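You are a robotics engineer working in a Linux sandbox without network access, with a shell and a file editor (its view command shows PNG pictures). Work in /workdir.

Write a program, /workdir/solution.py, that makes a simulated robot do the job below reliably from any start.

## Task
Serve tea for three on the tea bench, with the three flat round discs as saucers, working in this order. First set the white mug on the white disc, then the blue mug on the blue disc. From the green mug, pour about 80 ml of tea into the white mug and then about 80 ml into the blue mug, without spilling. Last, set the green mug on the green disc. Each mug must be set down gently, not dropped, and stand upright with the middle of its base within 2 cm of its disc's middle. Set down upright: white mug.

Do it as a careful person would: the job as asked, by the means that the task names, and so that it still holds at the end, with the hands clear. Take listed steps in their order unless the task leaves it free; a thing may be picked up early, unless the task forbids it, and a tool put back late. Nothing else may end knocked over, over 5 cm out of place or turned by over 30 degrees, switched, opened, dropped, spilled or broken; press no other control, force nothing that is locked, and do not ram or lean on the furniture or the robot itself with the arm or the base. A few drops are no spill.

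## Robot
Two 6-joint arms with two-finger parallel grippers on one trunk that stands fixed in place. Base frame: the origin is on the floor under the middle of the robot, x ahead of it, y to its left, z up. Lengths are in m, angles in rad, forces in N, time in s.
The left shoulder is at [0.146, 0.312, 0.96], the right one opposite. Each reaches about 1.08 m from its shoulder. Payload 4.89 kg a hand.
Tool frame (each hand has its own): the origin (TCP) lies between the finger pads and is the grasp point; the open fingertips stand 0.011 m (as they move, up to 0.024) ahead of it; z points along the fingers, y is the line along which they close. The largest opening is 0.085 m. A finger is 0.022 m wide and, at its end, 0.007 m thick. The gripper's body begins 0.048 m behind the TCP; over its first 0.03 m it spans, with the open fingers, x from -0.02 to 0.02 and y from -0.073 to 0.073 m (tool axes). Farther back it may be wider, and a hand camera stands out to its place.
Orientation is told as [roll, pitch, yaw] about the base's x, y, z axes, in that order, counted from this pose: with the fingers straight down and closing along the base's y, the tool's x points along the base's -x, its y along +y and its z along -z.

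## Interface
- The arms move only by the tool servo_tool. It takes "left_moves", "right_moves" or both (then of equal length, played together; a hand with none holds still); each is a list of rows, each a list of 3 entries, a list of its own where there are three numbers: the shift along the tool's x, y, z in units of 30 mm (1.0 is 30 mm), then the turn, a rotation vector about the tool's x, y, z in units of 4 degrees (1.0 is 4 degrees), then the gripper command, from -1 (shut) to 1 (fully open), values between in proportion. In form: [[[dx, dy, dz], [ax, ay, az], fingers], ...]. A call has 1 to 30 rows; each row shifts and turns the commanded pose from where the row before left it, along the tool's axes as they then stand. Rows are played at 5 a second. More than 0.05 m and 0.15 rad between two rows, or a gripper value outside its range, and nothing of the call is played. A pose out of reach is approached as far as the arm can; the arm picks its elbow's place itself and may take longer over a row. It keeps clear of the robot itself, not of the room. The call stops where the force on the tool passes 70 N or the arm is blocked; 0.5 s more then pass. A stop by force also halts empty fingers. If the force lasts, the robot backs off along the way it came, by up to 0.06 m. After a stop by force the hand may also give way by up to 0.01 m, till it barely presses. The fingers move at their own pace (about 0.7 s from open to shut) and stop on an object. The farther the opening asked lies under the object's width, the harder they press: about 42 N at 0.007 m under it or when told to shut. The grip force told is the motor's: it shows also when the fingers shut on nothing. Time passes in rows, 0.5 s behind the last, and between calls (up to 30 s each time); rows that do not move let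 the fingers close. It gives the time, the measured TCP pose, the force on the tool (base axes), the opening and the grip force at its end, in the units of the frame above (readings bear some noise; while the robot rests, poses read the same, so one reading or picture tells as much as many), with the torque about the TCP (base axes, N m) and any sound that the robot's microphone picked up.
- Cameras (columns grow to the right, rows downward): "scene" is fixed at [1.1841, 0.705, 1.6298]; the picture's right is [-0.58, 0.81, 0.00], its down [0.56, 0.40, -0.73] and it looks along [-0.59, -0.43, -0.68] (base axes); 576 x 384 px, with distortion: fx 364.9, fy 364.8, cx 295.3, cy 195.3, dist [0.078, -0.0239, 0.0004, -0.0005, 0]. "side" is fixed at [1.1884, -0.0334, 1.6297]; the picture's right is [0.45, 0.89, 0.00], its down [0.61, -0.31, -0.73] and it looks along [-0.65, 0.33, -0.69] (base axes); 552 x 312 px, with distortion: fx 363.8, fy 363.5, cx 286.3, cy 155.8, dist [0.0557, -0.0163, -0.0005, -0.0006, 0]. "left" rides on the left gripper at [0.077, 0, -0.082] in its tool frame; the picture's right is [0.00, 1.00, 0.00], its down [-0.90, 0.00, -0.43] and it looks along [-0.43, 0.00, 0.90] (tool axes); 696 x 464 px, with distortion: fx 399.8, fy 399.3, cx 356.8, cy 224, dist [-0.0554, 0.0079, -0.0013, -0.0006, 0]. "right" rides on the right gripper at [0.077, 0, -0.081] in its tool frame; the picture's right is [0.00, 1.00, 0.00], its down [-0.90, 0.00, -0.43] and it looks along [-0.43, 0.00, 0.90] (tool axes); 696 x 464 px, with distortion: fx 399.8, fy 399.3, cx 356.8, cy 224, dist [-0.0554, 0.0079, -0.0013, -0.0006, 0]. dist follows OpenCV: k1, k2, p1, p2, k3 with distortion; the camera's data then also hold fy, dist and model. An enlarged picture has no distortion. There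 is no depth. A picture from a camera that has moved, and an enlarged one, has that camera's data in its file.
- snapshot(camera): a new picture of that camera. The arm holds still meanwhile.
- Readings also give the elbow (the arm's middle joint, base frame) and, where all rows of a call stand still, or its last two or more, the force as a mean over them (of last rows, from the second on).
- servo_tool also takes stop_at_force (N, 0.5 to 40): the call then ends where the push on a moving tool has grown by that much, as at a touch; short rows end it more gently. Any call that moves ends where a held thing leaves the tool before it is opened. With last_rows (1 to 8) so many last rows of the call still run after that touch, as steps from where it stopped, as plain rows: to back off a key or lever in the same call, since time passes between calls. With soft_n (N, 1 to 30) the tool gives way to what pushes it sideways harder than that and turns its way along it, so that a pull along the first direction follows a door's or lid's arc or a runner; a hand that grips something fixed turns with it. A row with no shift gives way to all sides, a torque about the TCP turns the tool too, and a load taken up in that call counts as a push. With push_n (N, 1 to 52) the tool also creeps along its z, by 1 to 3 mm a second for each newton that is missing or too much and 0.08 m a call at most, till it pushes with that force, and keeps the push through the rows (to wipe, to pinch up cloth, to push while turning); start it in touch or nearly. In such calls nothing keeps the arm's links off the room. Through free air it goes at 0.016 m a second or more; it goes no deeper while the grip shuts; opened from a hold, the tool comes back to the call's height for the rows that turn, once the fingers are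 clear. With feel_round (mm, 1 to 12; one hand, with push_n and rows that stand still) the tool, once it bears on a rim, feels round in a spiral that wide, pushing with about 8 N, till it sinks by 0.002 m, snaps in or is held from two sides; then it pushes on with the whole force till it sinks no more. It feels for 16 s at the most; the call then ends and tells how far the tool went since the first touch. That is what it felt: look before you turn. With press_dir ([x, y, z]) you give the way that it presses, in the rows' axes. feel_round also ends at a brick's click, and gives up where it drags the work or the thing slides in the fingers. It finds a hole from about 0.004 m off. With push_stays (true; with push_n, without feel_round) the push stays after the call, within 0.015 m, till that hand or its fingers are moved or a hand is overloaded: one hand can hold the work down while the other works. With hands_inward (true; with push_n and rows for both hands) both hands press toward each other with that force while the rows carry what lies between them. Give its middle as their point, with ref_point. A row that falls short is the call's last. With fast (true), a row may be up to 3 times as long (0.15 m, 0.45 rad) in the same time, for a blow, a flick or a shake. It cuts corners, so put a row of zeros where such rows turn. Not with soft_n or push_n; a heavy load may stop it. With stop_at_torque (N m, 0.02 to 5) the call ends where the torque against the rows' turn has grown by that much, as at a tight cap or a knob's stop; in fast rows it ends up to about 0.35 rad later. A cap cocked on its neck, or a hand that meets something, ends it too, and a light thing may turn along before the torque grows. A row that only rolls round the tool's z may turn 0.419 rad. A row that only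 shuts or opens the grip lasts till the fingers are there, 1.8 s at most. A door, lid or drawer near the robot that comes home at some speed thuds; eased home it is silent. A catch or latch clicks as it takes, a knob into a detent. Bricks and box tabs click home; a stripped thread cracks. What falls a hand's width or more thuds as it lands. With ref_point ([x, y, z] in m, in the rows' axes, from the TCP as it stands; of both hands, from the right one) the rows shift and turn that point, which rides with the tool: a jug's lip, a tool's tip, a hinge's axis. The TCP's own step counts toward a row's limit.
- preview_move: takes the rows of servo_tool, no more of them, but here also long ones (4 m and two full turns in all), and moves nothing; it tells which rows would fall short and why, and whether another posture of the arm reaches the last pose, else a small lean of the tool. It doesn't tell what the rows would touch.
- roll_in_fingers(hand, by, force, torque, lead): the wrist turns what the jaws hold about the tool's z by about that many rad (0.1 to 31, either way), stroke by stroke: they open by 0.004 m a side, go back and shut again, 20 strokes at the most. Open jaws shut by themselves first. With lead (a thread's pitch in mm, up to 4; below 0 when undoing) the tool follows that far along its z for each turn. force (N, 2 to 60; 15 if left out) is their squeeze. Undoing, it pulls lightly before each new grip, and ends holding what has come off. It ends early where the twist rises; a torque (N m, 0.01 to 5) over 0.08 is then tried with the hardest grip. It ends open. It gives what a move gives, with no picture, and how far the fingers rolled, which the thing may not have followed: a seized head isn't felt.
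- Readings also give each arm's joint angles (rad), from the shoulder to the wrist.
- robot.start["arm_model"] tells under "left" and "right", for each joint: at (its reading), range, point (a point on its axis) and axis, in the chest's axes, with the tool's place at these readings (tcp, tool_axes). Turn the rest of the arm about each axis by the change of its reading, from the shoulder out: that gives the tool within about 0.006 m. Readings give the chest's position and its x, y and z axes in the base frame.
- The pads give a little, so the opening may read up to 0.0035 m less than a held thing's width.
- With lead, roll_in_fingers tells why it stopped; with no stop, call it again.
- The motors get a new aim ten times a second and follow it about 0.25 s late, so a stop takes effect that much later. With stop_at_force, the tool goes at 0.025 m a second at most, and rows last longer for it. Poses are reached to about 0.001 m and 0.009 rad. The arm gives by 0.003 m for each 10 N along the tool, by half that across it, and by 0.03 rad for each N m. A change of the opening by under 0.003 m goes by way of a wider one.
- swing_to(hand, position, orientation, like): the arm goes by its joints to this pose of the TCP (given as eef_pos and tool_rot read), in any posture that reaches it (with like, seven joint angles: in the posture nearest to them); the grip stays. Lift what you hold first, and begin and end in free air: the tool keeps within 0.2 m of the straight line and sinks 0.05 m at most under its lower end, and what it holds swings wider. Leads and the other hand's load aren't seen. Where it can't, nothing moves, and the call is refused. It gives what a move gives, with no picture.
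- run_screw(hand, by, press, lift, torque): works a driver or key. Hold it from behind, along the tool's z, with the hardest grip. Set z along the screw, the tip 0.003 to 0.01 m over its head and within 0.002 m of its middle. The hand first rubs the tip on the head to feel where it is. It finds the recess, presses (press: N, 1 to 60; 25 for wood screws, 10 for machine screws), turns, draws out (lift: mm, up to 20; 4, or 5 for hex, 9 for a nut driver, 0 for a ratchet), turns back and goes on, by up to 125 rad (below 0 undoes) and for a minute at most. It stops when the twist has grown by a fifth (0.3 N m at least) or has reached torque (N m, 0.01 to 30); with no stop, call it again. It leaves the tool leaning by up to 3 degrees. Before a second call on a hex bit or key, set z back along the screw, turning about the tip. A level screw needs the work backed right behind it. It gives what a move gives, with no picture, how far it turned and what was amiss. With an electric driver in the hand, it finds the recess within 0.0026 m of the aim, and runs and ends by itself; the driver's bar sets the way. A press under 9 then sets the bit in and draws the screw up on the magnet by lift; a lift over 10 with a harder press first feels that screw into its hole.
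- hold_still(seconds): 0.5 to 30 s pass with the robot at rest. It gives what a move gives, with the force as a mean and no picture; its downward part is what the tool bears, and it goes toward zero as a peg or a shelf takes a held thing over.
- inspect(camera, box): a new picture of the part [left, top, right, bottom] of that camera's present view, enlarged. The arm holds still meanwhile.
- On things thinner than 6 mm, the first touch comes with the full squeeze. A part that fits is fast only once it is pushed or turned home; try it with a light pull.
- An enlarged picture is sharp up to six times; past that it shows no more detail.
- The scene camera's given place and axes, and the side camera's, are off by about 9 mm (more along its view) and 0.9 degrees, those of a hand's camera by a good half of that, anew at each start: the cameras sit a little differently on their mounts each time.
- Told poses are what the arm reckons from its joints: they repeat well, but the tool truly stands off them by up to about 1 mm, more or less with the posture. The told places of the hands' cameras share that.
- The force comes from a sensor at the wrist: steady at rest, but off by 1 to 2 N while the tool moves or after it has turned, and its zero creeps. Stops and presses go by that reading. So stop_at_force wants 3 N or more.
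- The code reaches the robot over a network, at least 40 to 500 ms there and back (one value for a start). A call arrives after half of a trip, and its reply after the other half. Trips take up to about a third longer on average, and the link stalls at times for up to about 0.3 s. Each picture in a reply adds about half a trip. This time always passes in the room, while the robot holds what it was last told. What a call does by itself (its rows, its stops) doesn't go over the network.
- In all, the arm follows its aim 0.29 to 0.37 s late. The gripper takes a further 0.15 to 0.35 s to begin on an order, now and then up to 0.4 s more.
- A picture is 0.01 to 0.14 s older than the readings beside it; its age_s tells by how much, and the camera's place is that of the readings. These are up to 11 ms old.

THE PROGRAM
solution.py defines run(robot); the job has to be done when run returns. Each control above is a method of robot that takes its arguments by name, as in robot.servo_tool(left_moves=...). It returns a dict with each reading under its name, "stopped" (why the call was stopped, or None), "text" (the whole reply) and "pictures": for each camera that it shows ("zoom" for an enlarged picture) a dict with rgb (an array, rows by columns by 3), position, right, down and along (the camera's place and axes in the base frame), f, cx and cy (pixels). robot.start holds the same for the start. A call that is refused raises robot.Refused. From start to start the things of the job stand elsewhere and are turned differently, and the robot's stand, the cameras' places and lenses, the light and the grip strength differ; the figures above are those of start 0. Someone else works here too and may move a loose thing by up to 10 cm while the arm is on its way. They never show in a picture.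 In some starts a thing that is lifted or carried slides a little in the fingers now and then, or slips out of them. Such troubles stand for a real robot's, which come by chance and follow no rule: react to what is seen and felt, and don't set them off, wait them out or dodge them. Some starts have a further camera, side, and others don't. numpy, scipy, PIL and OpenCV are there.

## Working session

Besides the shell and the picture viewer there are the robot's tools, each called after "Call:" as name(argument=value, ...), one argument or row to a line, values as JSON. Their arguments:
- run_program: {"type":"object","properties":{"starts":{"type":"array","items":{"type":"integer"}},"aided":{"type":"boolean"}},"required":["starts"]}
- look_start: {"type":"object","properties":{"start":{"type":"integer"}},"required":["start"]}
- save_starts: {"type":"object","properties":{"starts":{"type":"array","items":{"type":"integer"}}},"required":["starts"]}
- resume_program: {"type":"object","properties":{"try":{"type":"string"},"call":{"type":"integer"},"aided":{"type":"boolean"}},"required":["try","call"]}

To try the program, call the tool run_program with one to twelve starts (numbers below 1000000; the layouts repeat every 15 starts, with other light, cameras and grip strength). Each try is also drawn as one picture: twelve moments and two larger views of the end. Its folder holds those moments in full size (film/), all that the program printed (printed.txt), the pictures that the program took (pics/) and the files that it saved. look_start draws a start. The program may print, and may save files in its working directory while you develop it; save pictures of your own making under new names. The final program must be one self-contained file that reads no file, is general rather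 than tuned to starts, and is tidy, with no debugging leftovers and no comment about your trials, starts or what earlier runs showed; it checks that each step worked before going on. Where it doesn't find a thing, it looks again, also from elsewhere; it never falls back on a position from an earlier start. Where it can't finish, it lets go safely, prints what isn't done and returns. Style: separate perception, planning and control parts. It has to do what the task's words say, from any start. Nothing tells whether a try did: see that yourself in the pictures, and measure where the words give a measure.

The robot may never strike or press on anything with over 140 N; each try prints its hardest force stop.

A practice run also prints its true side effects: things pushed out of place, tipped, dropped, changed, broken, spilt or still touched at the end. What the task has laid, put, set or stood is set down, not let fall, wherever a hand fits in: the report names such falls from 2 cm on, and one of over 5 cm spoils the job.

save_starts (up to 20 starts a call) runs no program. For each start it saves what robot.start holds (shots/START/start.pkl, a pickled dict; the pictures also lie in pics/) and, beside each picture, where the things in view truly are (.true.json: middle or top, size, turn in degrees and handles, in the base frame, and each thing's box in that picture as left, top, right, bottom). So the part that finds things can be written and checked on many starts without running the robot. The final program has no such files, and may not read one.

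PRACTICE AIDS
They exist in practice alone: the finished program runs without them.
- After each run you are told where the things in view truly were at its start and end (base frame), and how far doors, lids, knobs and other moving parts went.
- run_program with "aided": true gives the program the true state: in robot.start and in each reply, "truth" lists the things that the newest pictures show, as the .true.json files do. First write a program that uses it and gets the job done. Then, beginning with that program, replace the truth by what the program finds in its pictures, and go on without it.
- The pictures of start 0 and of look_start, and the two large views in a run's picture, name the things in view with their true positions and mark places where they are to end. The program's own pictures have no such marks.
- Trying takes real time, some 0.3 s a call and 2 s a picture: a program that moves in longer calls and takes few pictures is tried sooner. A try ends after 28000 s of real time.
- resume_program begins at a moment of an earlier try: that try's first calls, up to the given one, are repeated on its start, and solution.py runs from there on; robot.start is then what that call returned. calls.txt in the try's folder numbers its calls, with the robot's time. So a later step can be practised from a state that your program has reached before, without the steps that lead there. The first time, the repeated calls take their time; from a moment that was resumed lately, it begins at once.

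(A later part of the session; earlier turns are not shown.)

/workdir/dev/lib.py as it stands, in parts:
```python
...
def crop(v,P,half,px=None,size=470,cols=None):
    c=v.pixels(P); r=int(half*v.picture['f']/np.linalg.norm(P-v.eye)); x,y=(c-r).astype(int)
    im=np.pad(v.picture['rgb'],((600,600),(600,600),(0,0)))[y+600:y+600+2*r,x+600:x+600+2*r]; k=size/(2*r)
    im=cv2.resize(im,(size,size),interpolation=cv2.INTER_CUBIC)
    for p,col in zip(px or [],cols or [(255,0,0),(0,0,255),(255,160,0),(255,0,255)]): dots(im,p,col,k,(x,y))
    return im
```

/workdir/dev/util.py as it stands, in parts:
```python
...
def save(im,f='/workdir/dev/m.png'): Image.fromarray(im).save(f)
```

View /workdir/dev/end_0.png

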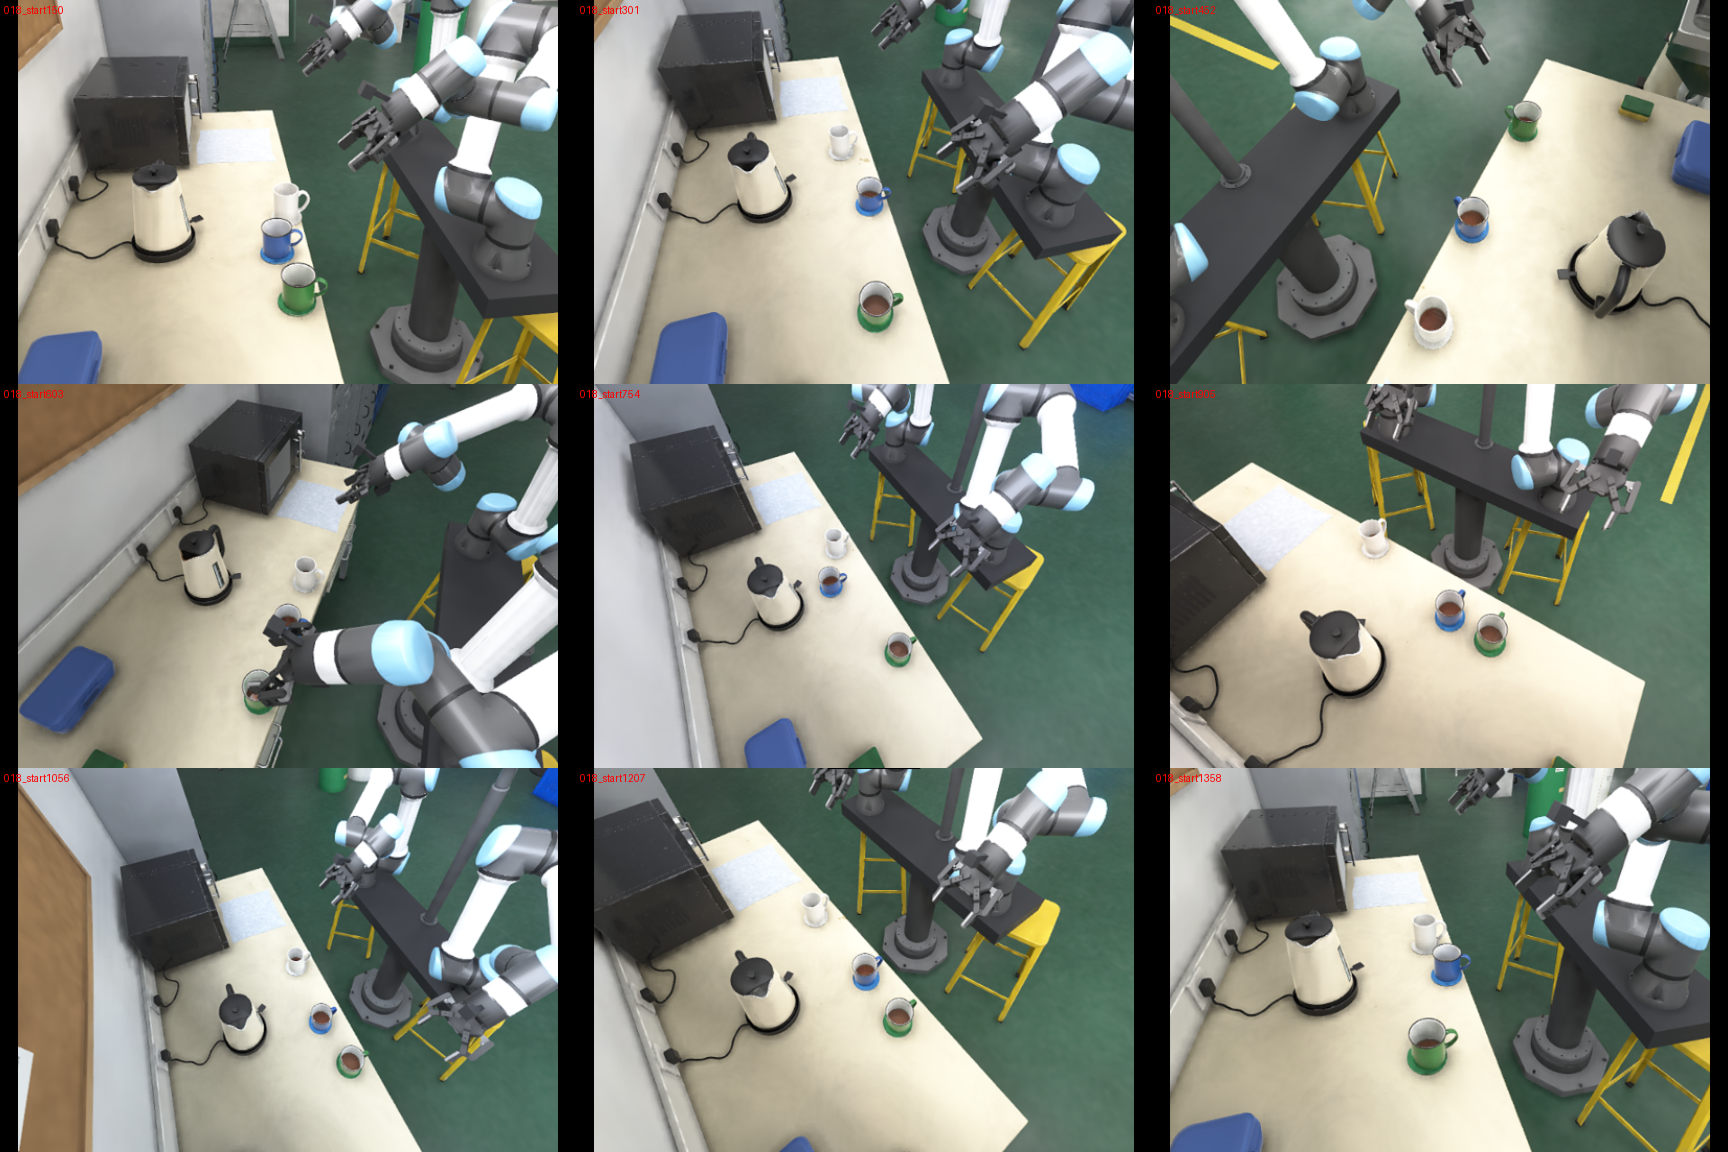

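View /workdir/dev/end_1.png

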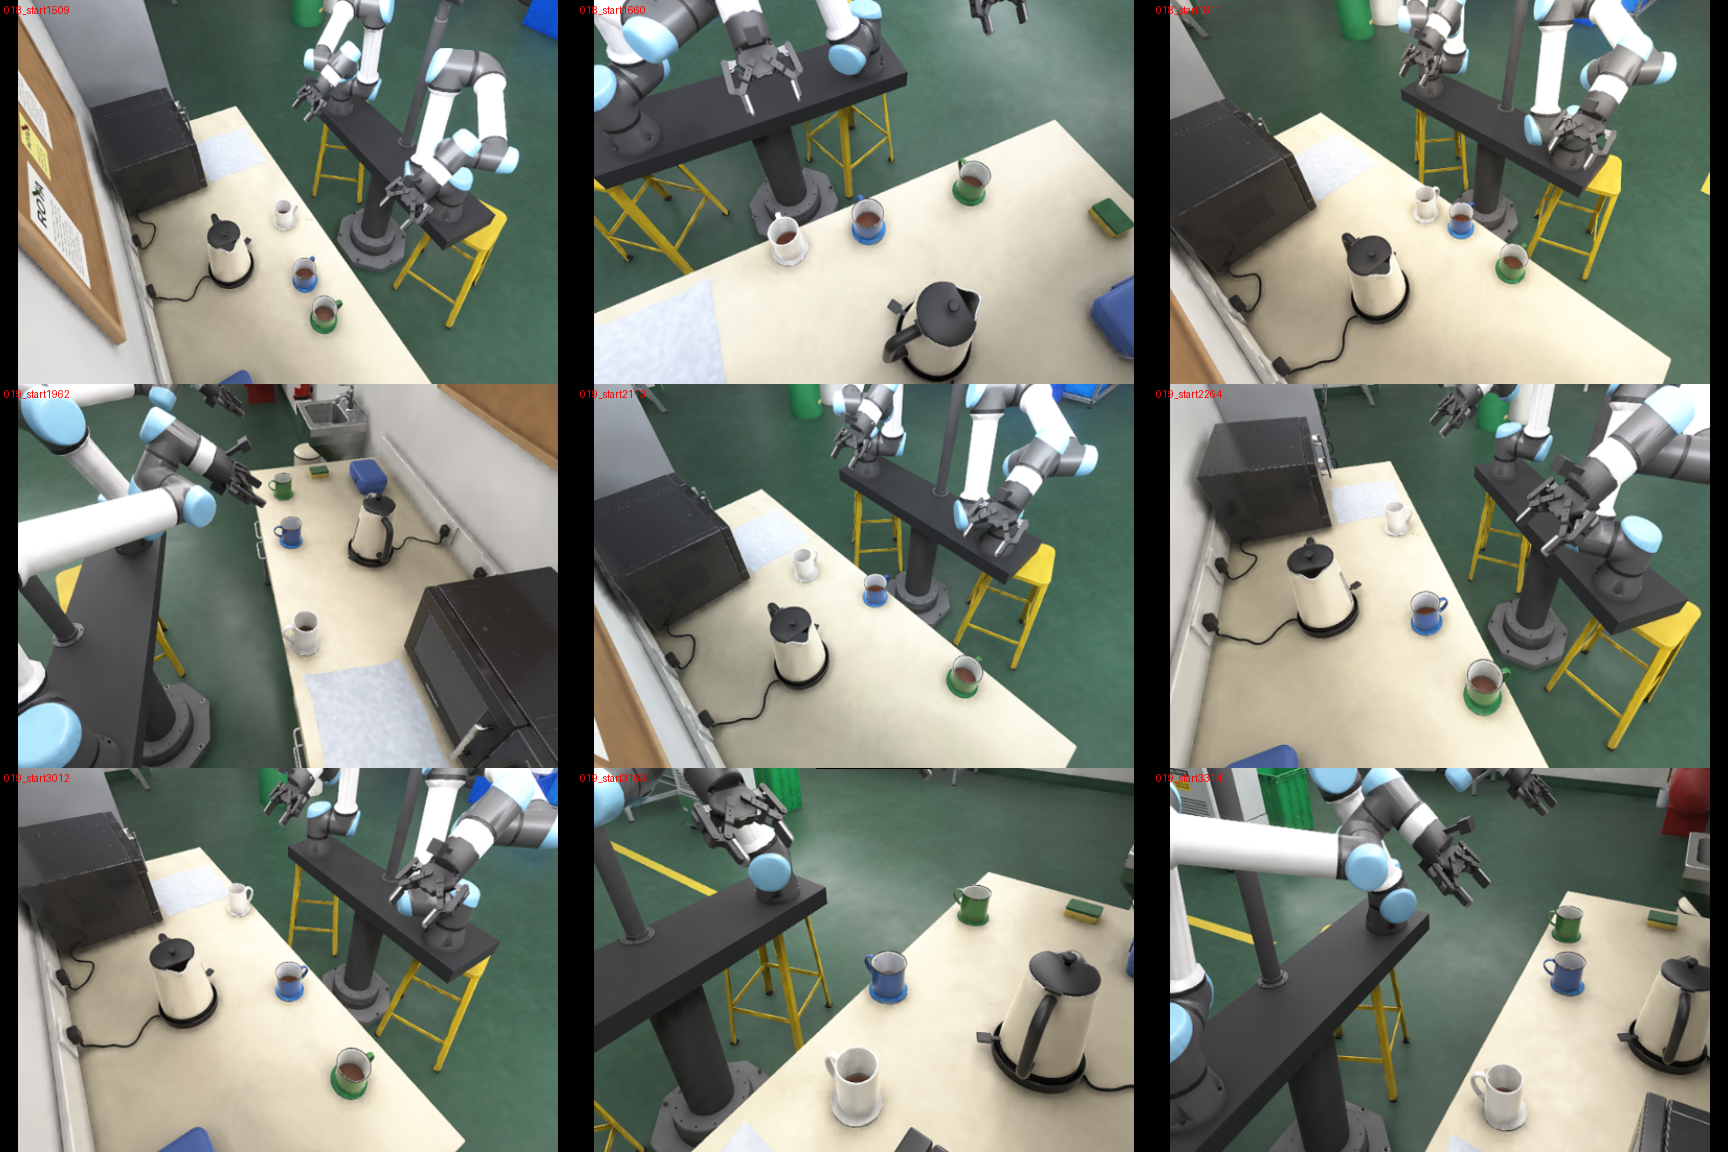

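```bash
cd /workdir; ls runs/018_start301/pics | tail -8; ls runs/019_start2264/pics | tail -8; python3 - <<'E'
from PIL import Image
import glob
W=Image.new('RGB',(1280,800))
for i,(d,c) in enumerate([('runs/018_start301',(280,150)),('runs/019_start2264',(252,140))]):
    im=Image.open(sorted(glob.glob(d+'/film/*'))[-1]).convert('RGB').resize((576,384))
    W.paste(im.crop((c[0]-64,c[1]-40,c[0]+64,c[1]+40)).resize((640,400),Image.BICUBIC),(0,400*i))
    W.paste(Image.open(d+'/film.png').convert('RGB').crop((640,600,1280,1000)),(640,400*i))
W.save('dev/specks.png')
E
```

```text
090_left.json
090_left.png
096_left.json
096_left.png
099_left.json
099_left.png
102_right.json
102_right.png
085_left.json
085_left.png
091_left.json
091_left.png
094_left.json
094_left.png
097_right.json
097_right.png
```

View /workdir/dev/specks.png

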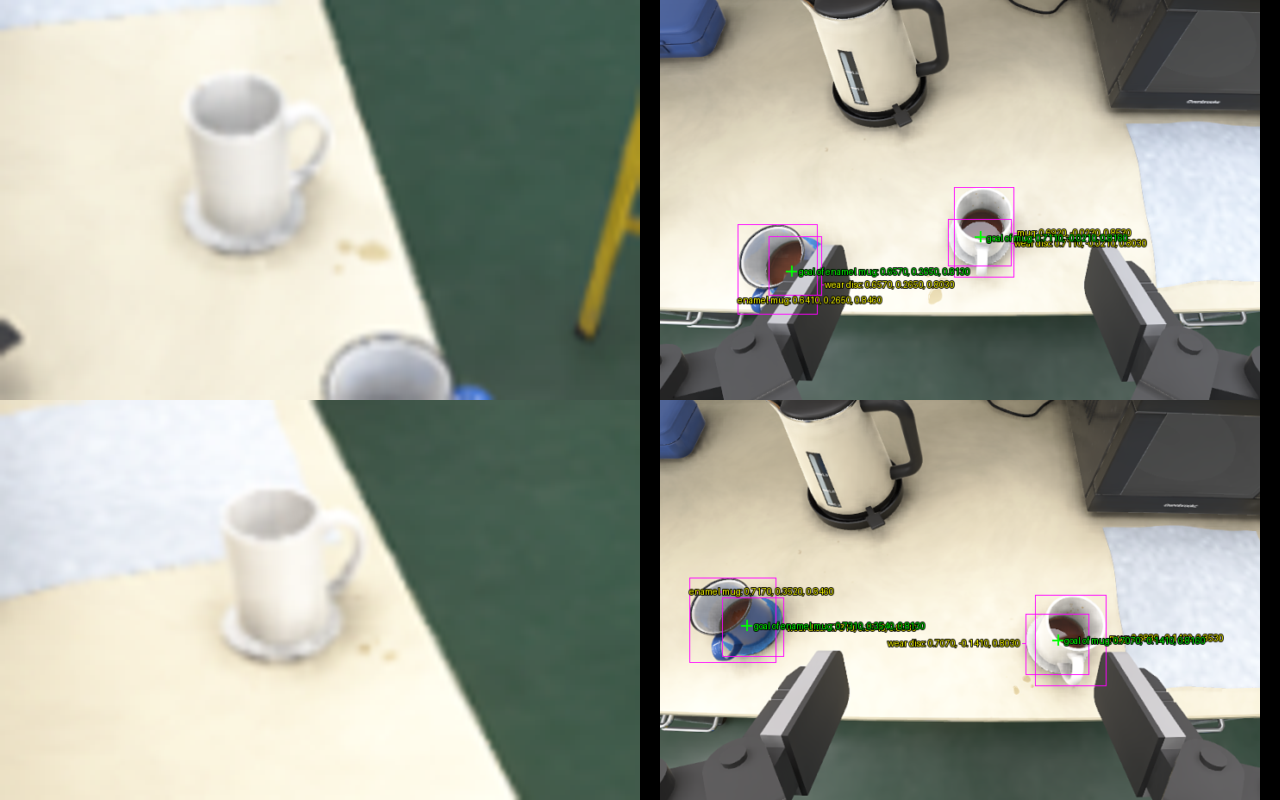

